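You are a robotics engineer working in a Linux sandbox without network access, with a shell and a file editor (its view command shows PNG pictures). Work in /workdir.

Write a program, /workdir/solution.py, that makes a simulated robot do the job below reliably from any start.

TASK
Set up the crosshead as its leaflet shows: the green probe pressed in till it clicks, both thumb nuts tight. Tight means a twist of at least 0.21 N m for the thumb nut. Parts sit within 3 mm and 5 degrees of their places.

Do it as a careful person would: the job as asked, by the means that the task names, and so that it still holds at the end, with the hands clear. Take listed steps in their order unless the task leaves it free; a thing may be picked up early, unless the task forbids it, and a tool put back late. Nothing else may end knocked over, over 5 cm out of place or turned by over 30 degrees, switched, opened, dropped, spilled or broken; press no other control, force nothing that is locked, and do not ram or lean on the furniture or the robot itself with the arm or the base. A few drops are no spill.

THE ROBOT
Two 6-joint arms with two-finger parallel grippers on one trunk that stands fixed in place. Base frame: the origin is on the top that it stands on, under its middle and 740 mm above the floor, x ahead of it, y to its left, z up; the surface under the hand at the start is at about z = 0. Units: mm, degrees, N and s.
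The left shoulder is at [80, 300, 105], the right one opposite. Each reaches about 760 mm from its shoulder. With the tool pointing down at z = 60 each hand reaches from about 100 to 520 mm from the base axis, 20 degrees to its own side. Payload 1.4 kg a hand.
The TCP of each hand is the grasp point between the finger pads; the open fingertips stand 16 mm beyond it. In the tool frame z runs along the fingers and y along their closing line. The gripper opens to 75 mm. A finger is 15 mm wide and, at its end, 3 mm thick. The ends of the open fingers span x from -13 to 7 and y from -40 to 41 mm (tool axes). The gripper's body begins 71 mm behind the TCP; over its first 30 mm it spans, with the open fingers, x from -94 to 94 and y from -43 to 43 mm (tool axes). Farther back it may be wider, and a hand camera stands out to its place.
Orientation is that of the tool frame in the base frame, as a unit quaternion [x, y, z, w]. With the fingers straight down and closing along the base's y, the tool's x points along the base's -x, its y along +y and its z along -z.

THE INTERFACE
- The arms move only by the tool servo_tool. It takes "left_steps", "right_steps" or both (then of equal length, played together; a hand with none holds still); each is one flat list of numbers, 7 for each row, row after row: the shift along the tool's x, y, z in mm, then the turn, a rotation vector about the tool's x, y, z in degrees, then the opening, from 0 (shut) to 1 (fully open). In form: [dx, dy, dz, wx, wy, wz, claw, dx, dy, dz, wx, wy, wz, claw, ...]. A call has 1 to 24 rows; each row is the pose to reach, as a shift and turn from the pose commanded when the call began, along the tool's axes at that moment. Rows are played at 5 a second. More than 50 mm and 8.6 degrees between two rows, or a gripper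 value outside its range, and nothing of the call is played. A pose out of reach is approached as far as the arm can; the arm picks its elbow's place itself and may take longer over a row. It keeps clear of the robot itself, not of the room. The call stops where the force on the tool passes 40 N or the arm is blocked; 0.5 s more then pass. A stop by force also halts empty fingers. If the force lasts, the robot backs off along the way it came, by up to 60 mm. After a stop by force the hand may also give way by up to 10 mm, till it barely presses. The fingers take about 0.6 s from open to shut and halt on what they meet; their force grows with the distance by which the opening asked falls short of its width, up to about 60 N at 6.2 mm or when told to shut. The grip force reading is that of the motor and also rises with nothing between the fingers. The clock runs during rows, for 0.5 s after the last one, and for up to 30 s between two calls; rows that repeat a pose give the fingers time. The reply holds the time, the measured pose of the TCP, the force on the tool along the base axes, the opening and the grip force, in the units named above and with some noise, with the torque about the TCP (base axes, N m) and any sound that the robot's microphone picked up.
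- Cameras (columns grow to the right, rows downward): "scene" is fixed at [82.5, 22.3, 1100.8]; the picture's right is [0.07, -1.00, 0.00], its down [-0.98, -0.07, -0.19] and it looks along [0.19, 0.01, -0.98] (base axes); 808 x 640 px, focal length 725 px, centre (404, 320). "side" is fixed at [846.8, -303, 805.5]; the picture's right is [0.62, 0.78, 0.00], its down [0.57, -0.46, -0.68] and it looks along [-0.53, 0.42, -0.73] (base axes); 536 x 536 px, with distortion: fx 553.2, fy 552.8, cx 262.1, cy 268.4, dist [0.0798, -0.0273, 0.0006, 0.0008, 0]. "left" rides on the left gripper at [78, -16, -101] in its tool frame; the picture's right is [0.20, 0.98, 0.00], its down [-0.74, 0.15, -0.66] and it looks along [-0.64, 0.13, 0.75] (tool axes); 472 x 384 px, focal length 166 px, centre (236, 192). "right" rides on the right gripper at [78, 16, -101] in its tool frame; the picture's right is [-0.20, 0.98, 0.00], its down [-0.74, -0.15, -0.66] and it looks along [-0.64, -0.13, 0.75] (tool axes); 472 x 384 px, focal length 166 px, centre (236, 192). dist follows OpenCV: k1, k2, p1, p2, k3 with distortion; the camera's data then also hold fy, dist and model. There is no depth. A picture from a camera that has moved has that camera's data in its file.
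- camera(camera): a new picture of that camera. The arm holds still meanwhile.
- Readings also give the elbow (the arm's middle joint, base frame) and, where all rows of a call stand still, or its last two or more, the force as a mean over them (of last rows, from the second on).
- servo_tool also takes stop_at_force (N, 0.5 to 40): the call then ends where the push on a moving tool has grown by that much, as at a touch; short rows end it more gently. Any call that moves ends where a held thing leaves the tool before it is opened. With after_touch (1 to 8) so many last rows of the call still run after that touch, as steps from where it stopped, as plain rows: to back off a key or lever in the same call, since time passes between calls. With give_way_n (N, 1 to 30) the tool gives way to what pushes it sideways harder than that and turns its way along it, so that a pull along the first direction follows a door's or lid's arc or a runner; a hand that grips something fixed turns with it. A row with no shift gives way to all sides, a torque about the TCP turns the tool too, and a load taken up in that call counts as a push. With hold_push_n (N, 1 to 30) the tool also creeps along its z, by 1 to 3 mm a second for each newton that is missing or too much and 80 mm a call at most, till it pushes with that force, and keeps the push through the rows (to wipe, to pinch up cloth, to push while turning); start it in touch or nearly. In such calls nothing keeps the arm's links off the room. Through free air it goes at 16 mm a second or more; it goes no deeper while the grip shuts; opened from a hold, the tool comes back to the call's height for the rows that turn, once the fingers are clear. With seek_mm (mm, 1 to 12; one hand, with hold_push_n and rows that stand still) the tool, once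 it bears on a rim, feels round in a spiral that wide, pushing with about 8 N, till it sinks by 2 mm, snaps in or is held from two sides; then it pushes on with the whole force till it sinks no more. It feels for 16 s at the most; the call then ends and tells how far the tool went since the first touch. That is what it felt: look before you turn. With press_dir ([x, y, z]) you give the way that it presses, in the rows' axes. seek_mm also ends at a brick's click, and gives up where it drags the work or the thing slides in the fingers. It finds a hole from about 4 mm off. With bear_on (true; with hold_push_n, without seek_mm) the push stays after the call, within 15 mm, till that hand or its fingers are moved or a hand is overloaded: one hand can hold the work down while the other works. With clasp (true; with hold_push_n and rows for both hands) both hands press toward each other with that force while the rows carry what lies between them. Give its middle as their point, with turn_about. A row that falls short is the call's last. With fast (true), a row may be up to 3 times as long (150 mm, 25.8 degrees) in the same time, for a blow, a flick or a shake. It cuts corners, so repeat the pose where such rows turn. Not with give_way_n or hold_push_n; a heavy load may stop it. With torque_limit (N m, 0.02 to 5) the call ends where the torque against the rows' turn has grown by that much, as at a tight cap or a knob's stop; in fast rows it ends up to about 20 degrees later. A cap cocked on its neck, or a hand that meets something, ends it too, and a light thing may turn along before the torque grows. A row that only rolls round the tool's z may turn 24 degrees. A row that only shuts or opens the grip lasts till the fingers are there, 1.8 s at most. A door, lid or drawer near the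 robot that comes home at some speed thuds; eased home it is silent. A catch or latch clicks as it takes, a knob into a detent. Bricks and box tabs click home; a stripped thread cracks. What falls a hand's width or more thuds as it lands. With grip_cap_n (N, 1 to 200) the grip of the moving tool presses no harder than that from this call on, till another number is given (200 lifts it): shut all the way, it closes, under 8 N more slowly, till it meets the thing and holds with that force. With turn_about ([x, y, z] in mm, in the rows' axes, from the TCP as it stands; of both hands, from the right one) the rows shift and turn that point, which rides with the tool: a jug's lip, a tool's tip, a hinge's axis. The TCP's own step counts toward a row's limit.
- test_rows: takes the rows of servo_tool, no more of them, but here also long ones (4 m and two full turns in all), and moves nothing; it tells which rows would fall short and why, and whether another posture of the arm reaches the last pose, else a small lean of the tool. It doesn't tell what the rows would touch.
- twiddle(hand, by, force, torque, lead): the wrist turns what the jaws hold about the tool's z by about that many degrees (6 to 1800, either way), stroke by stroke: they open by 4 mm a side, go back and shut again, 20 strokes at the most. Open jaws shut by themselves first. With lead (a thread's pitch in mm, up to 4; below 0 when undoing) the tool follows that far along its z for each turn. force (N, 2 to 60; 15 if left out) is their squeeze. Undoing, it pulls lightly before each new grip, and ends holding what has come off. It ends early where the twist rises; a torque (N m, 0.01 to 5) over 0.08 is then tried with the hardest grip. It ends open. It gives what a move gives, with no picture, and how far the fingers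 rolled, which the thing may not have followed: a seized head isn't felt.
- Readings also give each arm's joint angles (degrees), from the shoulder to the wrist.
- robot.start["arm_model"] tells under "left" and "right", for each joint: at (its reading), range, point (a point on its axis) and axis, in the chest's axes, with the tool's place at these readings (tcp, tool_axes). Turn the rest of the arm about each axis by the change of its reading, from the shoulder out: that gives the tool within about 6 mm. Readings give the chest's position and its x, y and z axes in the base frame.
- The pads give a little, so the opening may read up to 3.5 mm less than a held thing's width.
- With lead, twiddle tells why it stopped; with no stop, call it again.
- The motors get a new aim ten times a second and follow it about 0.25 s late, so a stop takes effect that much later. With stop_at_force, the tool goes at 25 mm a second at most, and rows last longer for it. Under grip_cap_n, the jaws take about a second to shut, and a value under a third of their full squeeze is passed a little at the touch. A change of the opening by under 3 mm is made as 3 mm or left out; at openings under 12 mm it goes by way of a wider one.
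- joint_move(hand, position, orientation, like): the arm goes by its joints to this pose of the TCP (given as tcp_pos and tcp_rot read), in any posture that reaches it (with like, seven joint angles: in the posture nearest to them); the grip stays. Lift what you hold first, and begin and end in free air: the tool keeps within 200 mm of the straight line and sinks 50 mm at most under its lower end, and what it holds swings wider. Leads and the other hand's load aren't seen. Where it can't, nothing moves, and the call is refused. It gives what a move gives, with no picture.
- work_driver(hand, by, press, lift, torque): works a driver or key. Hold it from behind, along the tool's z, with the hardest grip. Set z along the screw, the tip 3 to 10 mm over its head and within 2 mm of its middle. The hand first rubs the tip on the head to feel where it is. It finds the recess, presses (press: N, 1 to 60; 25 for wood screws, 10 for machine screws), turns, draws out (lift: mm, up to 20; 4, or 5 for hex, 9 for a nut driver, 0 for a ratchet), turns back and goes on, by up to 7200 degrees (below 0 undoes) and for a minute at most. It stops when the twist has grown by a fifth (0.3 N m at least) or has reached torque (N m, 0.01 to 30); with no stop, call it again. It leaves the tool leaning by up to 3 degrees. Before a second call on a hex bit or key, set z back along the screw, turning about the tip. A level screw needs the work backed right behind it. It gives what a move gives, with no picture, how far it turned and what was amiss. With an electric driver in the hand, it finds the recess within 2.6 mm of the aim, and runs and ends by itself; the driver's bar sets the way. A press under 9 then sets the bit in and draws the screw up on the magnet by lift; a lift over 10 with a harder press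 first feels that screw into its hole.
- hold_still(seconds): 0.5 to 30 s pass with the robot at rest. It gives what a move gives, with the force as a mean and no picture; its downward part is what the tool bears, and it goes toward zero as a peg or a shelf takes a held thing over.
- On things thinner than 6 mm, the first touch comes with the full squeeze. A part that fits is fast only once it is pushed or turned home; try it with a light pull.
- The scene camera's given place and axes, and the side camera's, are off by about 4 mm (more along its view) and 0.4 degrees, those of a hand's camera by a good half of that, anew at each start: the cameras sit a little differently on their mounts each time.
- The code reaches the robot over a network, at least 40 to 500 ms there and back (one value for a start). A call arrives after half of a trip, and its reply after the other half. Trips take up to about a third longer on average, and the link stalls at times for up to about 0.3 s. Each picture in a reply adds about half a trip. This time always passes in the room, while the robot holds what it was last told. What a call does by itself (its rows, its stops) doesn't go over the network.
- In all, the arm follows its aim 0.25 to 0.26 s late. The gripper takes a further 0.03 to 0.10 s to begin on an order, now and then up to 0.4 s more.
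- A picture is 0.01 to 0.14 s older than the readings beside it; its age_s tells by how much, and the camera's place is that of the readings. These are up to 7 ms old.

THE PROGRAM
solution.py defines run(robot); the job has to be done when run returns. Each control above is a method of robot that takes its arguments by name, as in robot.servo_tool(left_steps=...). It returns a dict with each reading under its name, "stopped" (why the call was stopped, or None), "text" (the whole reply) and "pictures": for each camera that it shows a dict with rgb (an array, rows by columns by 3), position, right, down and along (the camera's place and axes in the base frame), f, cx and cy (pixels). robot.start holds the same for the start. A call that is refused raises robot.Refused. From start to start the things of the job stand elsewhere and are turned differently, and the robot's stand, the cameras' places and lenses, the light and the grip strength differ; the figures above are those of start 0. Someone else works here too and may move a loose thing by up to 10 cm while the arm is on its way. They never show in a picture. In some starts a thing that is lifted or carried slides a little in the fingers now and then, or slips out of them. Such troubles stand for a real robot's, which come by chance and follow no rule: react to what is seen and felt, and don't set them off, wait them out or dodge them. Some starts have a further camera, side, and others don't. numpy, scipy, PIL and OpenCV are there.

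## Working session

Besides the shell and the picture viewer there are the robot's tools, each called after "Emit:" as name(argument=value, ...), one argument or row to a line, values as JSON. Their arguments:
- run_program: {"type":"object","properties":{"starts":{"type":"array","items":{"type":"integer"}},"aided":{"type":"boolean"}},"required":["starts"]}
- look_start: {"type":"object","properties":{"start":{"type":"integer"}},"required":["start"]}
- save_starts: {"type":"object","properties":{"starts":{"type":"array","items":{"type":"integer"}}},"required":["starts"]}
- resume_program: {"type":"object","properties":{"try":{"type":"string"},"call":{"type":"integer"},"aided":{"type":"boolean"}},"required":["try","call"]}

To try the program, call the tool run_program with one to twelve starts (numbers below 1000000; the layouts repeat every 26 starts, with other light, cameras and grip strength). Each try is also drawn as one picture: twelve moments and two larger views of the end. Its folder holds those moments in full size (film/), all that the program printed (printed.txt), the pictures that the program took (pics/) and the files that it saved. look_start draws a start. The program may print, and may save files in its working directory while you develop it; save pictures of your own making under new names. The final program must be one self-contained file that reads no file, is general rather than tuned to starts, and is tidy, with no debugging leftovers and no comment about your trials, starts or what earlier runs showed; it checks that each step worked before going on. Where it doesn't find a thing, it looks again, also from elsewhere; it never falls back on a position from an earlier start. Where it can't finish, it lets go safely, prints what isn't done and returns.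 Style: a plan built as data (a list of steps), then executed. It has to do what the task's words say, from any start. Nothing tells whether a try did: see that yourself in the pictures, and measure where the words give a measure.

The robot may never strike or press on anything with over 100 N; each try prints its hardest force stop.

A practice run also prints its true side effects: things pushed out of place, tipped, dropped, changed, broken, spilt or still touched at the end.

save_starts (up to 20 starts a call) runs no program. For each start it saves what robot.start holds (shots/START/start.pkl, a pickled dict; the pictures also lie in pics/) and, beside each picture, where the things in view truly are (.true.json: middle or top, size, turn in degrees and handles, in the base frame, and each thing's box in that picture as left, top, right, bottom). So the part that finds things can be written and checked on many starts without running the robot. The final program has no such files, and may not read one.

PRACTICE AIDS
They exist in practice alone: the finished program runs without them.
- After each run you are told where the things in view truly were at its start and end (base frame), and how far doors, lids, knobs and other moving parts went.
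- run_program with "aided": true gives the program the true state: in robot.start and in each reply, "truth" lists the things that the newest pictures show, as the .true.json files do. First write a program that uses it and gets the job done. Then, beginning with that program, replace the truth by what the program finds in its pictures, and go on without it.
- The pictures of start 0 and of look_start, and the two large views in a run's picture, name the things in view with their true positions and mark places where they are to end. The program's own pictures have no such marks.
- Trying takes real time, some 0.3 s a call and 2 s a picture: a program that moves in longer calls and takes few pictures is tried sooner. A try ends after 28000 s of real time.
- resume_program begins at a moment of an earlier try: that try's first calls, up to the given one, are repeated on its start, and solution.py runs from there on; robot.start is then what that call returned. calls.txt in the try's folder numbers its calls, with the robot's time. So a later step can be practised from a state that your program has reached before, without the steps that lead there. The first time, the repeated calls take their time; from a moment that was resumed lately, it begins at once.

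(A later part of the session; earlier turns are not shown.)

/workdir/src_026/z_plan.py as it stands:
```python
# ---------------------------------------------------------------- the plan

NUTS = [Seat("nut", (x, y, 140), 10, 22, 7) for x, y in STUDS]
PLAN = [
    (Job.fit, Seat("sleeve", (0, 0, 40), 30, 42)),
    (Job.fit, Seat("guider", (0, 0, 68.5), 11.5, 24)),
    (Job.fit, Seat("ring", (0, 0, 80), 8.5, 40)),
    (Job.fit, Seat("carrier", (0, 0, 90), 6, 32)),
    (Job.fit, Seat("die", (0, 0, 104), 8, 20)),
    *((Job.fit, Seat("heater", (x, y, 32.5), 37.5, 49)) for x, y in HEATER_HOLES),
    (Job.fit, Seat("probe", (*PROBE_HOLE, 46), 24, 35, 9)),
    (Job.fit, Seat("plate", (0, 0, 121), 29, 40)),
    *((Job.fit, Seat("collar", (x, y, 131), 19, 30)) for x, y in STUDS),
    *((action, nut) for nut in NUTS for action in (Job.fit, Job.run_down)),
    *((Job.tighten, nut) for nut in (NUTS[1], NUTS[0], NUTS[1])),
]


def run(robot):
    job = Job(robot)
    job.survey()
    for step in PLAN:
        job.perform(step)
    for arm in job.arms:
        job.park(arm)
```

```bash
cd /workdir; sed -n 1,290p src/i_job.py
```

```text
# ---------------------------------------------------------------- the job

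PARKED = np.array([0.0, -15, 57, -30, 90, 0])  # upright over the base, out of the other arm's way
FOLDED = [np.array([swing, -35, 88, 84, 90, 0.0]) for swing in (-75, -140, 0)]  # close over the base, hiding little
PART_COUNTS = {"heater": 4, "collar": 2, "nut": 2}
EASY = 14.0         # the cost up to which a hold is taken without a closer search
RAKE_LENGTH = 36.0


class Job:
    """What is known of the table, and the steps that can be done on it."""

    def __init__(self, robot):
        self.robot = robot
        self.arms = [Arm(robot, side) for side in ("left", "right")]
        self.things = [Thing("post", POST, np.eye(4), True)]
        self.things += [Thing("base", ARM_BASE, flat(*arm.chain.base[:2]), True) for arm in self.arms]
        self.block, self.table, self.doubts = None, None, []
        self.seated, self.turned, self.drag = {}, {}, {}

    def known(self, *kinds):
        return [t for t in self.things if t.kind in kinds]

    def loose(self, kind):
        """The parts of a kind that are left to fit; one that sticks on the block goes before the others."""
        parts = [t for t in self.known(kind) if not t.fixed]
        return [t for t in parts if t.place[2] > 30] or parts

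    def others(self, *things):
        return [t for t in self.things if t not in things]

    def solids(self, *things):
        """What may stand between a hand camera and these things."""
        return [(t.shape, t.T) for t in self.known(*SHAPES, "block", "rack") if t not in things]

    def doubted(self, thing):
        """How often a close look has failed to find such a thing in this place."""
        return sum(t.kind == thing.kind and norm(t.place - thing.place) < 25 for t in self.doubts)

    # ------------------------------------------------------------ keeping the arms out of the way

    def unfold(self):
        """Lifts both hands from where they start, swinging aside first if the leaflet is in the way."""
        view, maps = self.overview(self.robot.start["pictures"]["scene"])
        leaflets = [Thing("leaflet", LEAFLET, T) for score, T in spot(view, maps, LEAFLET_LOOK, 1) if score > 0.85]
        for arm in self.arms:
            starts = [np.r_[arm.q[0] + swing, arm.q[1:]] for swing in (0, 7, -7)]
            ways = [[q, np.r_[q[0], -20, q[2:]], np.r_[q[0], FOLDED[0][1:]], FOLDED[0]] for q in starts]
            gaps = [clearance(arm.spheres(np.linspace(*way[:2], 20), OPENING), leaflets).min() for way in ways]
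            dbg("unfold", gaps)
            arm.sweep(ways[np.minimum(gaps, 8).argmax()])

    def park(self, arm, posture=PARKED):
        if np.abs(arm.q - posture).max() > 4:
            arm.sweep(route(arm, posture, self.others(arm.held)))

    def clear_way(self, worker=None):
        for arm in self.arms:
            if arm is not worker:
                self.park(arm)

    # ------------------------------------------------------------ looking over the table

    def picture(self, camera):
        return self.robot.camera(camera=camera)["pictures"][camera]

    def colours(self, view):
        covered = []
        for arm in self.arms:
            shoulder, elbow, _, _ = arm.chain.links(arm.q)
            covered += [*arm.spheres(arm.q, arm.opening), *((*p, 50) for p in np.linspace(shoulder, elbow, 6))]
        return colour_maps(view, covered)

    def overview(self, picture, align=False):
        """The view of a fixed camera and its colour maps; `align` corrects the camera's place by the block."""
        view = View(picture, camera_pose(picture))
        if align:
            T = self.block.T
            fit = search_shape(view, BLOCK, T, np.array([20, 20, 5, 0, 0, 1]), shifts(T, 30, 2), reaches=(4, 3, 2, 1.5))
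            view.T = (T @ inverse(fit.T) if fit.agreement > 0.5 else np.eye(4)) @ view.T
        return view, self.colours(view)

    def overviews(self):
        """Views of the table from the fixed cameras with the arms here and there, and how far each is trusted."""
        for posture in FOLDED:
            for arm in self.arms:
                self.park(arm, posture)
            view, maps = self.overview(self.picture("scene"))
            if posture is FOLDED[0]:
                self.table = view, maps["table"].copy()
            yield view, maps, 1.0
            if "side" in self.robot.start["pictures"] and self.block and posture is FOLDED[1]:
                yield *self.overview(self.picture("side"), align=True), 0.65

    def close_views(self):
        """Views of the table from the hands' cameras."""
        for arm in self.arms:
            self.clear_way(arm)
            for reach, headings in ((400, range(-80, 81, 32)), (200, range(80, -81, -40))):
                for heading in np.array(headings, float):
                    place = arm.chain.base * (1, 1, 0) + about(2, heading) @ (reach, 0, 160)
                    q = arm.posture(pose(tool_turn(reach / 20, heading), place))
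                    if arm.chain.slack(q) < 2 or norm((place - self.block.place)[:2]) > 420:
                        continue
                    if min(clearance(arm.spheres(q, OPENING), self.things), arm.chain.self_gap(q)) > 25:
                        arm.sweep(route(arm, q, self.things))
                        view = arm.look()
                        yield view, self.colours(view), 0.8

    def find_fixtures(self):
        """Finds the block, the probe's rack and the leaflet."""
        for view, maps, _ in self.overviews():
            for _, T in spot(view, maps, BLOCK_LOOK, 1) if self.block is None else ():
                fits = [fit_shape(view, BLOCK, T @ flat(0, 0, yaw), np.array([5, 5, 0, 0, 0, 4]), reaches=(4, 3, 2, 1.5))
                        for yaw in (0, 90, 180, 270)]
                darkness = [sample(maps["hole"], view.project(carry(f.T, (*PROBE_HOLE, TOP)))[None])[0] for f in fits]
                dbg("block", [f.agreement for f in fits], darkness)
                fit = fits[int(np.argmax([f.agreement + 0.2 * dark for f, dark in zip(fits, darkness)]))]
                if fit.agreement > 0.5:
                    self.block = Thing("block", BLOCK, fit.T, True)
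                    self.things.append(self.block)
            for look, shape in ((RACK_LOOK, RACK), (LEAFLET_LOOK, LEAFLET)):
                for score, T in spot(view, maps, look, 1) if not self.known(look.kind) else ():
                    dbg(look.kind, score, T[:2, 3], bearing(T[:, 0]))
                    self.things += [Thing(look.kind, shape, T, True)] * int(score > 0.55)
            if len(self.known("block", "rack", "leaflet")) == 3:
                break
        if self.block is None:
            raise Trouble("the crosshead's block is not in sight")

    def candidates(self, view, maps, kinds):
        """What may be loose parts in a view, as (score, thing)."""
        furniture = self.known("block", "leaflet", "base", "post")
        for thing in furniture:
            blank(view, maps, thing)
        return [(score * 0.5 ** self.doubted(part), part) for score, part in spot_parts(view, maps, kinds, self.solids())
                if min(norm((part.place - arm.chain.base)[:2]) for arm in self.arms) < 850
                and min(t.shape.distance(carry(inverse(t.T), part.place + 5 * UP)) for t in furniture) > 10]

    def gather(self, views, found, kept):
        """Takes in view after view; after each it notes the likeliest parts so far and yields their scores."""
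        missing = {kind: PART_COUNTS.get(kind, 1) - sum(t.kind == kind for t in kept) for kind in SHAPES}
        for view, maps, trust in views:
            self.things, chosen = kept, {}
            found += [(score * trust, part) for score, part in self.candidates(view, maps, [k for k in SHAPES if missing[k]])]
            for score, part in sorted(found, key=lambda f: -f[0]):
                wanted = sum(t.kind == part.kind for t in chosen) < missing[part.kind]
                if score > 0.3 and wanted and not any(overlap(t, part) for t in chosen):
                    chosen[part] = score
            self.things = kept + list(chosen)
            dbg("found", len(chosen), "of", sum(missing.values()), *[(t.kind, round(float(s), 2), t.place[:2].round().tolist()) for t, s in chosen.items()])
            yield [*chosen.values()] + [0.0] * (sum(missing.values()) - len(chosen))

    def find_parts(self, needed=None):
        """Looks for the loose parts anew, from one place after another while some are missing or doubtful.

        The hands go searching only for the kind that is needed now.
        """
        found, kept = [], [t for t in self.things if t.fixed or t.place[2] > 30]
        for count, scores in enumerate(self.gather(self.overviews(), found, kept)):
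            if min(scores, default=1) > 0.55 - 0.07 * count:
                break
        if needed and not self.loose(needed):
            for _ in self.gather(self.close_views(), found, kept):
                if self.loose(needed):
                    break

    # ------------------------------------------------------------ looking closely

    def travel(self, arm, T):
        arm.sweep(route(arm, arm.posture(T), self.others(arm.held)))

    def locate(self, arm, view, thing, span):
        """Fits a thing's edges to a hand camera's view, searching `span` mm round its known place."""
        hiders = self.solids(thing, arm.held)
        hiders += [(arm.held.shape, arm.pose @ arm.grip)] if arm.held else []
        step = max(norm(view.T[:3, 3] - carry(thing.T, thing.shape.middle)) / view.focal[0], span / 24)
        yaws = (-4, 0, 4) if span > 10 and not is_round(thing) else (0,)
        if thing is self.block:
            spread, plane = np.array([span] * 3 + [span / 6] * 2 + [4]), view.T
        else:
            spread, plane = np.array([span, span, min(span, 8), 1, 1, 4]), np.eye(4)
        fit = search_shape(view, thing.shape, thing.T, spread, shifts(thing.T, span, step, yaws, plane), others=hiders,
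                           pivot=level(thing.T), reaches=(4, 3, 2, 1.5, 1.5) if span > 30 else (3, 2, 1.5, 1.5))
        dbg_fit("locate " + thing.kind, view, thing.shape, fit, hiders)
        return fit

    def viewpoints(self, arm, point, distances):
        """Safe postures from which the hand camera sees a point."""
        R = tool_turn(np.array([5.0, 20, 35, 50])[:, None], np.arange(0, 360, 20.0)).reshape(-1, 1, 3, 3)
        aims = lattice((15, 70), (-35, 35), distances)
        q = arm.posture(pose(R, point - (R @ aims[..., None])[..., 0])).reshape(-1, 6)
        q = q[(arm.chain.slack(q) > 6) & (arm.chain.self_gap(q) > 25)]
        return q[clearance(arm.spheres(q, OPENING), self.things) > 32]

    def calibrate(self, side):
        """Learns how an arm truly moves from views of the block."""
        arm, top = next(arm for arm in self.arms if arm.side == side), carry(self.block.T, TOP * UP)
        self.clear_way(arm)
        options = self.viewpoints(arm, top, (130, 180))
        if len(options) < 12:
            options = self.viewpoints(arm, top, (130, 180, 230, 280, 330))
        if not len(options):
            raise Trouble(f"the {side} hand gets no view of the block")
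        chosen = [options[norm(options - np.median(options, 0), axis=1).argmin()]]
        while len(chosen) < 6:
            chosen.append(options[norm((options[:, None] - chosen) * (2, 1.5, 1, 1, 1, 0.5), axis=-1).min(1).argmax()])
        mounted = False
        for q in [chosen[0], *sorted(chosen[1:], key=lambda q: q[5])]:
            arm.sweep(route(arm, q, self.things))
            view = arm.look()
            mounted = mounted or arm.find_mount(view)
            fit = self.locate(arm, view, self.block, 40 if not arm.sightings else 15)
            if fit.agreement > 0.55:
                arm.calibrate(view, self.block, fit)
                dbg("calibrated", arm.side, mounted, arm.offsets, 100 * (arm.gains - 1), untwist(arm.stand), arm.mount[:3, 3])
        if len(arm.sightings) < 3:
            raise Trouble(f"the {side} hand's camera does not find the block")

    def see_block(self, arm, learn=True):
        """A view from the hand, and where the block stands for this arm in this posture."""
        view = arm.look()
        fit = self.locate(arm, view, self.block, 6)
        if fit.agreement > 0.5 and learn:
            arm.calibrate(view, self.block, fit)
            fit = self.locate(arm, view, self.block, 3)
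        return view, fit.T if fit.agreement > 0.5 else self.block.T

    def sight(self, arm, thing, landmark, span):
        """Looks at a loose part and notes where it stands."""
        view = arm.look()
        fit = self.locate(arm, view, thing, span)
        if fit.agreement < 0.5:
            self.things.remove(thing)
            self.doubts.append(thing)
            raise Trouble(f"the {thing.kind} is not where it was seen")
        seen = inverse(view.T) @ fit.T
        arm.calibrate(view, landmark, fit)
        spread = np.array([10, 10, 0.3, 0, 0, 0 if is_round(thing) else 6])
        fit = fit_shape(view, thing.shape, thing.T, spread, level(thing.T), view.T @ seen, self.solids(thing))
        dbg("sighted", thing.kind, (view.T @ seen)[:3, 3], fit.T[:3, 3], fit.agreement)
        thing.T = raised(fit.T, thing.place[2] - fit.T[2, 3])

    def in_sight(self, arm, q, thing):
        """Whether the hand's camera has a free view of a thing, for many postures."""
        cameras, top = arm.forward(q) @ arm.mount, thing.place + 15 * UP
        x, y, z = (inverse(cameras) @ np.r_[thing.place, 1]).T[:3]
        rays = top + np.linspace(0.1, 1, 15)[:, None] * (cameras[:, None, :3, 3] - top)
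        free = clearance(np.concatenate([rays, 0 * rays[..., :1]], -1), self.known("leaflet", "block")) > 3
        return (y > -0.9 * z) & (np.abs(x) < z) & (free | (thing.place[2] > 30)), y < -0.25 * z

    def close_in(self, arm, thing, aim, opening, rise):
        """Brings the hand over a part, looking from a little way off and from there; aim() is its pose at the part."""
        self.clear_way(arm)
        landmark, span = Thing(thing.kind, thing.shape, level(thing.T)), 45 if self.doubted(thing) else 26
        arm.opening = OPENING
        offsets = [radius * side + up * UP for up in (95, 75, 55) for radius in (70, 40) for side in spokes(8)]
        postures = arm.posture(pose(p=np.array(offsets)) @ aim())
        postures = postures[(arm.chain.slack(postures) > 3) & (arm.chain.self_gap(postures) > 25)]
        free, off_fingers = self.in_sight(arm, postures, thing)
        for q in postures[free & off_fingers & (clearance(arm.spheres(postures, OPENING), self.things) > 22)][:1]:
            arm.sweep(route(arm, q, self.things))
            self.sight(arm, thing, landmark, span)
            span = 7
        arm.opening = min(opening, OPENING)
        self.travel(arm, raised(aim(), rise))
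        if span > 7 or self.in_sight(arm, arm.q[None], thing)[0].all():
            self.sight(arm, thing, landmark, span)

    def check_grip(self, arm, view, floor=None):
        """Sees how the part lies in the fingers; `floor` is the height that its foot rests on, if it does."""
        T, shape = arm.pose @ arm.grip, arm.held.shape
        view.hiders, others = [(Jaws(GRIPS[arm.held.kind][0] + 3), arm.pose)], self.solids(arm.held)
        pivot, spread = pose(T[:3, :3], carry(arm.pose, (TIP - 3) * UP)), np.array([2.5, 0.7, 1, 0.5, 0.7, 0.5])
        if floor is not None:
            ray = unit(arm.foot - view.T[:3, 3])
            pivot = T = shifted(T, ray * np.clip((floor - arm.foot[2]) / ray[2], -6, 6))
            spread = np.array([3, 0.7, 0.1, 0.5, 1, 0.5])
        fit = search_shape(view, shape, T, spread, shifts(T, 3.2, 0.8), pivot=pivot, others=others)
        dbg_fit("grip " + arm.held.kind, view, shape, fit, others)
        if fit.agreement < 0.65 and floor is None:
            slides = np.array([pivot @ twist((x, 0, z, 0, turn, 0)) @ inverse(pivot) @ T
                               for x, z, turn in lattice(range(-8, 9), range(-9, 10), range(-24, 25, 4))])
            slid = search_shape(view, shape, T, np.array([4, 1, 4, 1, 10, 1]), slides, tries=5, pivot=pivot, others=others)
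            dbg_fit("slid " + arm.held.kind, view, shape, slid, others)
            fit = slid if slid.agreement > fit.agreement + 0.15 else fit
        arm.grip = inverse(arm.pose) @ (fit.T if fit.agreement > 0.45 else T)

    def inspect(self, arm, thing, seat, lowest):
        """How high over its seat a part shows, `lowest` being where it should be; None if it does not show."""
```

```bash
cd /workdir; sed -n 290,562p src/i_job.py; cat src/z_plan.py
```

```text
        """How high over its seat a part shows, `lowest` being where it should be; None if it does not show."""
        view, block = self.see_block(arm, learn=False)
        shape, frame, hiders = thing.shape, seat.frame(block), self.solids(thing)
        fits = [fit_shape(view, shape, raised(frame, height), np.array([0.4, 0.4, 1.5, 0.3, 0.3, 0.5]), others=hiders)
                for height in np.arange(lowest, seat.entry + 3, 3.0)]
        heights = np.array([fit.T[2, 3] - frame[2, 3] for fit in fits])
        best = np.argmax([fit.agreement for fit in fits] - 0.12 * (heights > lowest + 3))
        dbg_fit("inspect " + seat.kind, view, shape, fits[best], hiders)
        dbg("verified", seat.kind, fits[best].agreement, fits[best].count, heights[best] - lowest, [f.agreement for f in fits])
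        return heights[best] if fits[best].agreement > 0.5 else None

    # ------------------------------------------------------------ choosing holds

    def best_hold(self, things, seat, fine):
        """The best way to take one of some like parts and, if a seat is given, to bring it there."""
        kind, step, options = things[0].kind, 5.0 if fine else 10.0, []
        loose, flat_out = fine and not (seat and kind == "plate"), not seat and any(lying(t.T) for t in things)
        width, (holds, awkward) = GRIPS[kind][0], grips(kind, fine, loose, flat_out)
        banks = BANKS if fine and not seat and kind != "probe" else (0,)
        for arm in self.arms:
            puts = [Site(arm, stances(Thing(kind, SHAPES[kind], seat.frame(self.block.T)), step), holds, width + 8,
                         seat.rise, self.others(*things * (len(things) == 1)))] if seat else []
            for thing in things:
                take = Site(arm, stances(thing, step, banks), holds, width + 16, lift_height(thing), self.others(thing))
                options.append((arm, thing, [take, *puts]))
        for _ in range(60):
            totals = np.array([awkward + sum(site.costs.min(1) for site in sites) for _, _, sites in options])
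            best, grip = np.unravel_index(totals.argmin(), totals.shape)
            if np.isinf(totals[best, grip]):
                break
            arm, thing, sites = options[best]
            stands = [site.stance(grip) for site in sites]
            if all(stand is not None for stand in stands):
                return Hold(totals[best, grip], arm, thing, holds[grip], *stands)
        return None

    def choose(self, things, seat=None):
        hold = self.best_hold(things, seat, fine=False)
        return hold if hold and hold.cost < EASY else self.best_hold(things, seat, fine=True)

    def free_places(self, thing):
        """Bare places on the table; the roomy ones near the block come first."""
        places = lattice(range(130, 560, 30), range(-540, 541, 30), [0])
        view, bare = self.table
        ring = places[:, None] + circles(0, 0, thing.shape.radius, thing.shape.radius + 20)
        places = places[sample(bare, view.project(ring)).min(1) > 0.6]
        room = np.min([t.shape.distance(carry(inverse(t.T), places + 5 * UP)) for t in self.others(thing)], 0)
        room -= thing.shape.radius
        order = np.argsort(norm(places - self.block.place, axis=1) - 3 * np.minimum(room, 80))
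        return places[order[room[order] > 25]]

    # ------------------------------------------------------------ taking and placing

    def take(self, hold):
        arm, thing = hold.arm, hold.thing
        width, rise = GRIPS[thing.kind][0], lift_height(thing)
        dbg("hold", thing.kind, arm.side, hold.cost, "tilt", round(np.degrees(np.arctan2(hold.grip[0, 2], -hold.grip[2, 2]))), carry(hold.grip, TIP * UP), *[round(bearing(s[:, 1]) - 90) for s in (hold.take, hold.put) if s is not None], "bank", hold.take[2, 1])
        stance = inverse(thing.T) @ hold.take
        self.close_in(arm, thing, lambda: holding(thing.T @ stance, hold.grip), width + 16, rise)
        T = holding(thing.T @ stance, hold.grip)
        arm.settle(raised(T, rise - 6), tolerance=1.5)
        arm.line(raised(T, 4), 6)
        arm.settle(T, tolerance=1)
        dbg("at grasp", untwist(inverse(T) @ arm.pose), arm.force)
        arm.set_opening(0, grip_cap_n=200)
        dbg("shut", arm.width, arm.reply[arm.side + "_finger_force"], untwist(inverse(T) @ arm.pose), arm.force)
        if not width - 4.5 < arm.width < width + 1.5:
            raise Trouble(f"the fingers missed the {thing.kind}")
        grip = inverse(arm.pose) @ thing.T @ stance
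        arm.held, arm.grip = thing, shifted(grip, (0, -carry(grip, GRIPS[thing.kind][1] * UP)[1], 0))
        arm.line(raised(arm.pose, rise), 8)
        self.check_grip(arm, arm.look())

    def let_go(self, arm, kind, rise):
        arm.held = None
        arm.set_opening(GRIPS[kind][0] + 8)
        arm.withdraw(rise)

    def set_down(self, arm, seat=None):
        """Stands the held part on a free place, if a seat is given on one from where it goes there with ease."""
        thing, rise = arm.held, lift_height(arm.held)
        places = thing.place[None] if thing.kind == "probe" else self.free_places(thing)
        places = places[norm(places - arm.chain.base, axis=1) < 690][:60]
        rests = (STANDING, LYING, LYING @ flat(0, 0, 180)) if thing.kind == "heater" else (STANDING,)
        rests = (pose(about(2, np.arange(0, 360, 20.0)))[:, None] @ rests).reshape(-1, 1, 4, 4)
        for leans in (np.zeros((1, 3)), lattice(BANKS[:3], BANKS, [0])):
            ways = rests @ pose(Rotation.from_rotvec(leans, degrees=True).as_matrix())
            stands = pose(p=places[:, None, None]) @ ways
            costs = rate(arm, stands @ inverse(arm.grip), GRIPS[thing.kind][0] + 8, rise, self.others(thing))
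            costs += norm(leans, axis=1) / 2
            if np.isfinite(costs.min()):
                break
        options, rated = stands[costs < costs.min() + 4], []
        for T in (T for T in options[::len(options) // 30 + 1] if arm.reaches(T @ inverse(arm.grip))):
            thing.T = at_rest(T)
            onward = seat and self.best_hold([thing], seat, fine=False)
            rated.append((onward.cost if onward else 99 * bool(seat), len(rated), T))
            if rated[-1][0] < 9:
                break
        if not rated:
            raise Trouble(f"no place to set the {thing.kind} down")
        T = min(rated)[2]
        dbg("set down", T[:3, 3], bearing(T[:, 0]), [r[0] for r in rated])
        self.travel(arm, raised(T, rise) @ inverse(arm.grip))
        self.check_grip(arm, arm.look())
        arm.settle(raised(T, rise - 8) @ inverse(arm.grip), arm.grip[:3, 3])
        arm.line(raised(T, 4) @ inverse(arm.grip), 6)
        arm.line(raised(T, -3) @ inverse(arm.grip), 2, free=False)
        arm.bear(carry(arm.pose, TIP * UP) * (1, 1, 0), 1.5)
        thing.T = at_rest(shifted(T, (arm.foot - T[:3, 3]) * (1, 1, 0)))
        self.let_go(arm, thing.kind, rise)

    def rake(self, thing):
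        """Draws a part that no hand can take toward an arm, with the shut fingertips behind it."""
        others, radius, options = self.others(thing), thing.shape.radius, []
        tilts, rolls = np.arange(35, 68, 2.5)[:, None, None], np.array([-90.0, -75, -60, 60, 75, 90])
        for arm, slant in itertools.product(self.arms, (0, 15, -15, 30, -30)):
            heading = bearing(thing.place - arm.chain.base) + slant
            pull = -about(2, heading)[:, 0]
            R = (tool_turn(tilts, heading + np.arange(-30, 31, 5.0)[:, None]) @ about(2, rolls)).reshape(-1, 3, 3)
            track = thing.place * (1, 1, 0) + np.linspace(0, RAKE_LENGTH, 3)[:, None] * pull
            tools = pose(R, (track - (radius + 5) * pull + 8 * UP)[:, None] - R @ (TIP * UP))
            costs, apart = rate(arm, tools, 0, 22, others), 3 - np.einsum("aij,bij->ab", R, R)
            before, after = costs[[0, 2], None] + np.where(apart < 0.1, 60 * apart, np.inf)
            totals = before.min(1) + costs[1] + after.min(1)
            middle = totals.argmin()
            way = tools[range(3), (before[middle].argmin(), middle, after[middle].argmin())]
            if clearance(np.c_[track + (radius + 1) * UP, [radius] * 3], others) > 0:
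                options.append((totals[middle] + abs(slant) / 10, arm, inverse(thing.T) @ way))
        cost, arm, way = min(options, key=lambda o: o[0], default=(np.inf,) * 3)
        if np.isinf(cost):
            raise Trouble(f"the {thing.kind} is out of reach")
        dbg("rake", arm.side, cost, *(thing.T @ way)[:, :3, 2], (thing.T @ way)[0, :3, 1], [o[0] for o in options])
        rise = max(thing.shape.height + 8, 22)
        self.close_in(arm, thing, lambda: thing.T @ way[0], 20, rise)
        arm.set_opening(0, grip_cap_n=10)
        arm.settle(raised(thing.T @ way[0], rise - 6), tolerance=1.5)
        for T in thing.T @ way:
            arm.line(T, 3, free=False)
            dbg("raking", untwist(inverse(T) @ arm.pose), arm.load(arm.pose[:3, 3]))
        arm.withdraw(rise + 5)
        self.find_parts(thing.kind)

    def reach_for(self, seat):
        """The hold by which a part goes to its seat. A part that has none is first brought to a better place."""
        for _ in range(6):
            things = self.loose(seat.kind)
            if not things:
                raise Trouble(f"no {seat.kind} is in sight")
            direct = self.choose(things, seat)
            if direct and (direct.cost < 1.5 * EASY or seat.kind == "probe"):
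                return direct
            relay = self.choose(things)
            if direct and (not relay or direct.cost < relay.cost + 12):
                return direct
            if relay:
                self.take(relay)
                self.set_down(relay.arm, seat)
            else:
                self.rake(things[0])
        raise Trouble(f"no way to bring the {seat.kind} to its seat")

    def fit(self, seat):
        """Takes a part, sets it in its seat and sees that it sits there."""
        hold = self.reach_for(seat)
        arm, thing, dropped = hold.arm, hold.thing, False
        self.take(hold)
        try:
            Insertion(self, seat, hold).run()
        except Trouble:
            dropped = arm.held is None and norm(arm.foot - seat.frame(self.block.T)[:3, 3]) < seat.rise + 15
            if not dropped:
                raise
        lowest = seat.rest if seat.kind == "nut" else 0
        thing.T = raised(seat.frame(self.block.T), lowest)
        self.let_go(arm, seat.kind, seat.rise - seat.rest + 5)
        height = self.inspect(arm, thing, seat, lowest)
        if height is None and dropped:
            self.things.remove(thing)
            raise Trouble(f"the {seat.kind} fell off the block")
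        if height is not None and height > lowest + 3.5 and not (seat.kind == "probe" and arm.sounds & CLICKS):
            thing.T = raised(thing.T, height - lowest)
            raise Trouble(f"the {seat.kind} stands too high")
        thing.fixed, self.seated[seat] = True, thing

    # ------------------------------------------------------------ turning the nuts

    def strokes(self, seat):
        """The arm, the tilt and the headings, clockwise, of the longest stroke that turns a nut."""
        place, tilts, found = seat.frame(self.block.T)[:3, 3] - NUT_GRIP * UP, np.arange(-10, 46, 5.0), []
        for arm in self.arms:
            headings = bearing(place - arm.chain.base) + np.arange(110, -111, -5.0)
            costs = rate(arm, grasp("nut", place, tilts[:, None], headings), 46, 4, self.others(self.seated[seat]))
            for tilt, row in zip(tilts, costs):
                for able, run in itertools.groupby(zip(row < 12, headings), key=lambda pair: pair[0]):
                    run = [heading for _, heading in run]
                    found += [(min(5 * len(run), 165) - 2 * abs(tilt), arm, tilt, run)] * int(able and len(run) > 6)
        if not found:
            raise Trouble("no way to turn the nut")
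        _, arm, tilt, run = max(found, key=lambda f: f[0])
        spare = max(len(run) - 33, 0) // 2
        return arm, tilt, run[spare], run[-1 - spare]

    def straddle(self, seat):
        """Sets open fingers round a nut."""
        arm, tilt, first, last = self.strokes(seat)
        dbg("strokes", arm.side, tilt, first, last)
        self.clear_way(arm)
        arm.opening, middle = 46, (first + last) / 2
        above = raised(grasp("nut", seat.frame(self.block.T)[:3, 3], tilt + np.arange(0, 25, 5.0), middle), 23)
        self.travel(arm, above[np.argmax(arm.chain.slack(arm.posture(above)) > 3)])
        place = seat.frame(self.see_block(arm)[1])[:3, 3] - NUT_GRIP * UP
        arm.line(grasp("nut", place, tilt, middle), 6)
        return Wrench(arm, place, tilt, first, last)

    def run_down(self, seat):
        """Screws a nut down till it almost touches, so that the plate stays level."""
        wrench, needed = self.straddle(seat), (seat.rest - 0.5) / PITCH * 360
        while (left := needed - self.turned.get(seat, 0)) > 10:
            wrench.regrip(20)
            self.turned[seat] = self.turned.get(seat, 0) + max(wrench.turn(left, 14), 10)
            self.drag.setdefault(seat, []).append(wrench.twist)
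            dbg("stroke", self.turned[seat], wrench.arm.width, wrench.twist, wrench.arm.reply[wrench.arm.side + "_wrist_torque"][2])
        self.seated[seat].T = seat.frame(self.block.T)
        wrench.leave()
        if (height := self.inspect(wrench.arm, self.seated[seat], seat, 0) or 0) > 4:
            self.turned[seat] = (seat.rest - height) / PITCH * 360
            raise Trouble("the nut has not run down")

    def tighten(self, seat):
        """Turns a nut on till it holds the full twist without giving way."""
        wrench, drag = self.straddle(seat), np.clip(np.median(self.drag[seat]), 0.05, 0.2)
        for _ in range(14):
            if wrench.snug(drag + 0.36) and wrench.holds(TIGHT + drag):
                return wrench.leave()
        raise Trouble("the nut does not come tight")

    # ------------------------------------------------------------ running the plan

    def free_hands(self, seat=None):
        """Sets down what a hand still holds, and draws the open hands up from the work."""
        for arm in self.arms:
            if arm.pose[2, 3] > 270 and not arm.held:
                continue
            arm.failures.append(arm.pose)
            if arm.held and arm.width > GRIPS[arm.held.kind][0] - 6:
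                arm.withdraw(45)
                self.set_down(arm, seat)
            else:
                arm.held = None
                arm.set_opening(arm.width + 14)
                arm.withdraw(40)

    def perform(self, step):
        """Does a step; after trouble it frees the hands, looks again and tries anew. Returns what stood in the way."""
        seat, trouble = next((a for a in step.arguments if isinstance(a, Seat)), None), None
        for _ in range(7):
            try:
                if trouble and self.block:
                    self.free_hands(seat)
                    self.find_parts(seat.kind if seat and seat not in self.seated else None)
                step.action(self, *step.arguments)
                return None
            except (Trouble, self.robot.Refused) as error:
                dbg("TROUBLE", error)
                trouble = str(error)
        return trouble

    def withdraw(self):
        """Leaves the table with empty hands, as far as that can be done safely."""
        for action in (self.free_hands, self.clear_way):
            with contextlib.suppress(Trouble, self.robot.Refused):
                action()
# ---------------------------------------------------------------- the plan


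@dataclass(frozen=True)
class Step:
    title: str
    action: object
    arguments: tuple = ()


def fitting(*seats):
    return [Step(f"fit the {seat.kind}", Job.fit, (seat,)) for seat in seats]


NUTS = [Seat("nut", (x, y, 140), 10, 22, 7) for x, y in STUDS]
PLAN = [
    Step("lift the hands", Job.unfold),
    Step("find the crosshead", Job.find_fixtures),
    Step("find the parts", Job.find_parts),
    *(Step(f"calibrate the {side} arm", Job.calibrate, (side,)) for side in ("right", "left")),
    *fitting(Seat("sleeve", (0, 0, 40), 30, 42),
             Seat("guider", (0, 0, 68.5), 11.5, 24),
             Seat("ring", (0, 0, 80), 8.5, 40),
             Seat("carrier", (0, 0, 90), 6, 32),
             Seat("die", (0, 0, 104), 8, 20),
             *(Seat("heater", (x, y, 32.5), 37.5, 49) for x, y in HEATER_HOLES),
             Seat("probe", (*PROBE_HOLE, 46), 24, 35, 9),
             Seat("plate", (0, 0, 121), 29, 40),
             *(Seat("collar", (x, y, 131), 19, 30) for x, y in STUDS)),
    *(step for nut in NUTS for step in (*fitting(nut), Step("run the nut down", Job.run_down, (nut,)))),
    *(Step("tighten the nut", Job.tighten, (nut,)) for nut in (NUTS[1], NUTS[0], NUTS[1])),
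    Step("clear the hands", Job.clear_way),
]


def run(robot):
    job = Job(robot)
    for done, step in enumerate(PLAN):
        if trouble := job.perform(step):
            job.withdraw()
            print(f"Stopped: {trouble}. Not done: {', '.join(left.title for left in PLAN[done:])}.")
            return
    print("The crosshead is set up.")
```

```bash
cd /workdir; cat src/g_planning.py src/d_kinematics.py
```

```text
# ---------------------------------------------------------------- planning grasps and ways

GRIPS = {  # width between the pads, height of the fingertips over the part's foot
    "sleeve": (54, 32), "guider": (30, 12), "ring": (54, 3), "carrier": (54, 8), "die": (32, 10.5),
    "heater": (16, 40), "probe": (14, 30), "plate": (42, 2), "collar": (22, 2), "nut": (30, 5.5)}
OTHER_GRIPS = {"heater": [(0, 0, 6)], "plate": [(x, 0, 0) for x in (-38, -20, 20, 38)]}  # shifts of the fingertips
BANKS = (0, 10, -10, 20, -20)  # tilts of the closing line, for parts that level fingers cannot get at
CRUISE_FLOOR = 70.0


def grasp(kind, place, tilt, heading):
    """The tool's pose that holds an upright part standing at a place. Leaning fingers reach past its axis."""
    R, t = tool_turn(tilt, heading), np.radians(np.asarray(tilt, float))[..., None]
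    past = 6.5 * np.sign(t) * (np.cos(t) - np.cos(2 * t)) * about(2, heading)[..., 0]
    return pose(R, place + past + (GRIPS[kind][1] + 6.5 * np.abs(np.sin(t))) * UP - R @ (-1, 0, TIP))


def lying(T):
    return T[2, 2] < 0.7


def at_rest(T):
    """How a part stands once it is let go in a stance."""
    return T if lying(T) else level(T)


def grips(kind, fine, loose, flat_out):
    """Poses of the tool in the frame of a part that it holds, and how awkward each is.

    A part that is only to be moved may be held off its middle, and from any side if it lies flat.
    """
    tilts = np.arange(-130, 131, 5.0) if flat_out else np.arange(-45, 68, 2.5) if fine else np.arange(-10, 66, 5.0)
    places = np.array([(0, 0, 0), *(OTHER_GRIPS.get(kind, ()) if loose else ())], float)
    awkward = np.abs(tilts - 10) / 10 + np.maximum(-10 - tilts, 0) / 6
    awkward = norm(places, axis=1)[:, None] / 6 + np.minimum(awkward, 5 if flat_out else 99)
    return np.concatenate([grasp(kind, place, tilts, 0) for place in places]), awkward.ravel()


def is_round(thing):
    """Whether a thing, as it rests, looks alike from all sides."""
    return not thing.shape.boxes and not lying(thing.T)


def stances(thing, step, banks=(0,)):
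    """The part's frame, turned in each way in which the fingers can close on it; a bank tips it as they do."""
    if not is_round(thing):
        return thing.T @ pose(about(2, np.array([0.0, 180.0])))
    R = (thing.T[:3, :3] @ about(2, np.arange(0, 360, step)) @ about(0, np.array(banks, float)[:, None])).reshape(-1, 3, 3)
    waist = (GRIPS[thing.kind][1] + 8) * UP
    return pose(R, thing.place + waist - R @ waist)


def holding(stance, grip):
    """The tool's pose on a part, with the fingertips kept off the table."""
    T = stance @ grip
    lowest = (T[..., 2, :] @ np.array([(-6, 0, TIP, 1), (6.5, 0, TIP, 1)]).T).min(-1)
    return pose(p=np.maximum(2 - lowest, 0)[..., None] * UP) @ T


def lift_height(thing):
    """How far the fingers rise from a grasp to stand clear over the part, and the part over its hole."""
    return max(thing.shape.height - GRIPS[thing.kind][1], min(thing.place[2], 36)) + 14


def rate(arm, poses, opening, rise, things):
    """What it costs to work at tool poses and come to them from above; infinite where it cannot be done."""
    q = arm.posture(np.array([raised(poses, h) for h in (0, min(12, rise), (12 + rise) / 2, rise)]))
    slack = arm.chain.slack(q).min(0)
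    costs, able = np.full(slack.shape, np.inf), slack > 2
    if able.any():
        q = q[:, able]
        spheres = arm.spheres(q, opening)
        gaps, own = clearance(spheres, things), arm.chain.self_gap(q).min(0)
        gaps[0] = np.where(gaps[0] > 0, clearance(spheres[0][:, spheres[0, 0, :, 3] > 11], things), -1)
        cost = 25 / (slack[able] + 1) + np.maximum(11 - gaps.min(0), 0) + np.maximum(25 - own, 0) / 4
        cost += (np.abs(q[0, :, 5]) + np.abs(q[0, :, 4] - 90)) / 90
        costs[able] = np.where((gaps.min(0) > 0) & (gaps[0] > 3) & (own > -25), cost, np.inf)
    for failed in arm.failures:
        alike = (poses[..., :3, :3] * failed[:3, :3]).sum((-1, -2)) > 2.8
        costs += 6 * (alike & (norm(poses[..., :3, 3] - failed[:3, 3], axis=-1) < 70))
    return costs


class Site:
    """The ways in which an arm can hold a part in one place: a cost for each grip and each stance."""

    def __init__(self, arm, stands, holds, opening, rise, things):
        self.arm, self.stands, self.tools = arm, stands, holding(stands, holds[:, None])
        self.costs = rate(arm, self.tools, min(opening, OPENING), rise, things)
        self.costs += 30 * np.abs(stands[:, 2, 1])

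    def stance(self, grip):
        """The best stance for a grip; None if the robot refuses it, and then it is struck out."""
        best = self.costs[grip].argmin()
        if self.arm.reaches(self.tools[grip, best]):
            return self.stands[best]
        self.costs[grip, best] = np.inf
        return None


def cruise_postures(arm, ends):
    """Postures high over the table to pass through between two others."""
    found = []
    for q in ends:
        reach = norm((arm.chain.forward(q)[:3, 3] - arm.chain.base)[:2])
        for radius, height in itertools.product((reach, 0.5 * reach + 90, 170), (150, 220, 300)):
            R = tool_turn(np.array([0, 10, 20, 30, 45, 60]), 0)
            options = arm.chain.backward(pose(R, arm.chain.base * (1, 1, 0) + (radius, 0, height)))
            found += [(q[0], *o[1:5], q[5]) for o in options[arm.chain.slack(options) > 4][:1]]
    return found


def route(arm, goal, things):
    """Postures that lead the arm and what it holds to a goal, clear of the things and no farther out than needed."""
    nodes = np.array([arm.q, goal, *cruise_postures(arm, (arm.q, goal))])
    poses = arm.forward(nodes)
    load = None if arm.held is None else carry(arm.grip, arm.held.shape.hull)
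    lengths = np.maximum(np.abs(nodes[:, None] - nodes).max(-1), norm(poses[:, None, :3, 3] - poses[:, :3, 3], axis=-1) / 4)
    at_ends = np.minimum(clearance(arm.spheres(nodes[:2], arm.opening, load), things), arm.chain.self_gap(nodes[:2]))
    farthest = max(norm((poses[:2, :3, 3] - arm.chain.base)[:, :2], axis=1).max() + 30, 360)

    @functools.lru_cache(maxsize=None)
    def room(i, j):
        q = np.linspace(nodes[i], nodes[j], int(lengths[i, j] / 2.5) + 2)
        spheres, tool = arm.spheres(q, arm.opening, load), arm.forward(q)[:, None, :3, 3]
        away = norm(tool - poses[:2, :3, 3], axis=-1)
        aside = norm((tool - poses[:2, :3, 3])[..., :2], axis=-1).min(1)
        if ((spheres[..., 2] - spheres[..., 3]).min(1) < np.minimum(aside - 10, CRUISE_FLOOR)).any():
            return -1.0
        if norm((tool - arm.chain.base)[..., :2], axis=-1).max() > farthest:
            return -1.0
        gaps = np.minimum(clearance(spheres, things), arm.chain.self_gap(q))
        return np.where(gaps < (at_ends - 2 + away / 8).min(1), gaps, 40).min()

    ways = [(0, *via, 1) for count in range(3) for via in itertools.permutations(range(2, len(nodes)), count)]
    ways.sort(key=lambda way: sum(lengths[leg] + 3 for leg in zip(way, way[1:])))
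    for margin in (24, 14, 6):
        for way in ways:
            if all(room(*leg) > margin for leg in zip(way, way[1:])):
                return nodes[list(way[1:])]
    raise Trouble(f"no clear way for the {arm.side} arm")
# ---------------------------------------------------------------- the arm's build

SHOULDER_OUT, UPPER_ARM, FOREARM, WRIST = 20.0, 264.0, np.array([-60.0, 0.0, 245.0]), 74.0
HAND = np.array([44.05, 0.0, 166.3])
OPENING = 75.0
MOVING_JOINTS = [0, 1, 3, 4, 5, 6]


class Chain:
    """Forward and inverse kinematics of one arm, for one posture or many."""

    def __init__(self, start, side):
        model = start["arm_model"][side]
        self.sign = float(np.sign(model["axis"][0][2]))
        self.base = np.round([*model["point"][0][:2], start["chest position"][2]])
        self.low, self.high = np.array(model["range"])[MOVING_JOINTS].T

    def links(self, q):
        """The shoulder, elbow and wrist points and the tool's pose."""
        q = np.moveaxis(np.asarray(q, float), -1, 0)
        turn = about(2, self.sign * q[0])
        shoulder = self.base + SHOULDER_OUT * turn[..., 0]
        elbow = shoulder + UPPER_ARM * (turn @ about(1, q[1]))[..., 2]
        wrist = elbow + turn @ about(1, q[1] + q[2]) @ FOREARM
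        pitched = turn @ about(1, q[1] + q[2] + q[3])
        R = pitched @ about(0, self.sign * (q[4] - 90)) @ about(2, self.sign * q[5])
        return shoulder, elbow, wrist, pose(R, wrist + WRIST * pitched[..., 2] + R @ HAND)

    def forward(self, q):
        return self.links(q)[3]

    def backward(self, T):
        """The joint angles for a tool pose; NaN where the arm is too short."""
        R = T[..., :3, :3]
        x, y, z = np.moveaxis(T[..., :3, 3] - R @ HAND - self.base, -1, 0)
        turn = np.degrees(np.arctan2(y, x))
        M = about(2, -turn) @ R
        yaw = np.degrees(np.arcsin(np.clip(-M[..., 1, 2], -1, 1)))
        pitch = (np.degrees(np.arctan2(M[..., 0, 2], M[..., 2, 2])) + 45) % 360 - 45
        rest = about(0, -yaw) @ about(1, -pitch) @ M
        roll = np.degrees(np.arctan2(rest[..., 1, 0], rest[..., 0, 0]))
        out = np.hypot(x, y) - SHOULDER_OUT - WRIST * np.sin(np.radians(pitch))
        up = z - WRIST * np.cos(np.radians(pitch))
        fore = norm(FOREARM)
        cosine = (out ** 2 + up ** 2 - UPPER_ARM ** 2 - fore ** 2) / (2 * UPPER_ARM * fore)
        bend = np.arccos(np.where(np.abs(cosine) < 1, cosine, np.nan))
        lean = np.degrees(np.arctan2(out, up) - np.arctan2(fore * np.sin(bend), UPPER_ARM + fore * np.cos(bend)))
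        elbow = np.degrees(bend + np.arctan2(-FOREARM[0], FOREARM[2]))
        return np.stack([self.sign * turn, lean, elbow, pitch - lean - elbow,
                         90 + self.sign * yaw, self.sign * roll], -1)

    def slack(self, q):
        """Degrees left to the nearest end of a joint's range or to a straight elbow."""
        room = np.minimum(np.minimum(q - self.low, self.high - q).min(-1), (q[..., 2] - 16) / 3)
        return np.where(np.isnan(room), -90.0, room)

    def self_gap(self, q):
        """Roughly how far the hand keeps from where the robot would halt it for its own or the parked arm."""
        shoulder, elbow, wrist, T = self.links(q)
        neighbour = self.base[:2] * (1, -1)
        gaps = [norm(wrist[..., :2] - neighbour, axis=-1) - 130]
        for x, y, z, radius in ((80, 18 * self.sign, -138, 41), (-34, 0, -82, 97)):
            centre = (T @ (x, y, z, 1))[..., :3]
            gaps += [to_segment(centre, shoulder, elbow) - radius - 35,
                     to_segment(centre, self.base * (1, 1, 0), self.base) - radius - 33,
                     norm(centre[..., :2], axis=-1) - radius, norm(centre[..., :2] - neighbour, axis=-1) - radius - 50]
        return np.min(gaps, 0)


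TIP = 16.0
FINGER = np.array([(-66, -94, 13, 38), (-52, -94, 12, 30), (-40, -62, 11, 22), (-20, -38, 9, 14),
                   (0, -20, 7.5, 7.5), (TIP, -6, 6.5, 3)])  # z, back edge, front edge, thickness
FINGER_EDGES = [((5.6, 2.7, 16), (6.1, 7.4, -12), 12), ((-5.2, 0, 16), (-19.2, 0, 0), 8),
                ((-19.2, 0, 0), (-26.9, 0, -12), 5), ((5.6, 0, 16), (5.6, 2.7, 16), 2), ((5.6, 0, 16), (-5.2, 0, 16), 4)]


class Jaws:
    """The palm and the fingers at some opening, as a shape in the tool's frame."""

    middle, reach = np.array([-35.0, 0.0, -45.0]), 110.0

    def __init__(self, opening):
        self.half = opening / 2

    @staticmethod
    def profile(z):
        return [np.interp(z, FINGER[:, 0], FINGER[:, k]) for k in (1, 2, 3)]

    def distance(self, points):
        x, y, z = np.moveaxis(points, -1, 0)
        back, front, thickness = self.profile(z)
        out = np.abs(y) - self.half
        across = np.where(z < FINGER[0, 0], np.abs(y) - 45, np.maximum(-out, out - thickness))
        return np.maximum.reduce([0.75 * (back - x), x - front, across, z - TIP, -100 - z])

    def spheres(self, camera_side):
        """Spheres (x, y, z, r) that hold the whole hand with its camera."""
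        found = [(x, y, -86, 25) for x in (-76, -42, -8) for y in (-27, 0, 27)]
        found += [(6, y, -76, 12) for y in (-30, -10, 10, 30)]
        found += [(-44, 0, -120, 38), (-44, 0, -160, 42), (74, 16 * camera_side, -105, 28)]
        found += [(x, 0.2 * x * camera_side, -114, 12) for x in (12, 30, 48)]
        for z in (14.5, 11, 6, 0, -7, -15, -25, -37, -51):
            back, front, thickness = self.profile(z)
            r = thickness / 2
            found += [(x, side * (self.half + r), z, r + (14.5 - z) / 20)
                      for x in np.linspace(back + r, front - r, 5) for side in (1, -1)]
        return np.array(found, float)


class Fingertips(Jaws):
    """The fingers' outline near their ends, as the hand's camera sees it."""

    def distance(self, points):
        return np.full(points.shape[:-1], 1e3)

    def edges(self, eye):
        points, tangents = [], []
        for (a, b, count), side in itertools.product(FINGER_EDGES, (1, -1)):
            a, b = (np.add((a, b), (0, self.half, 0)) * (1, side, 1))
            points.append(a + (np.arange(count)[:, None] + 0.5) / count * (b - a))
            tangents += [unit(b - a)] * count
        return np.vstack(points), np.array(tangents), np.zeros(len(tangents))


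def tool_turn(tilt, heading):
    """The tool's axes with a level closing line, the fingers leaning by `tilt` toward `heading`."""
    return about(2, heading) @ about(1, 180 - np.asarray(tilt, float))
```

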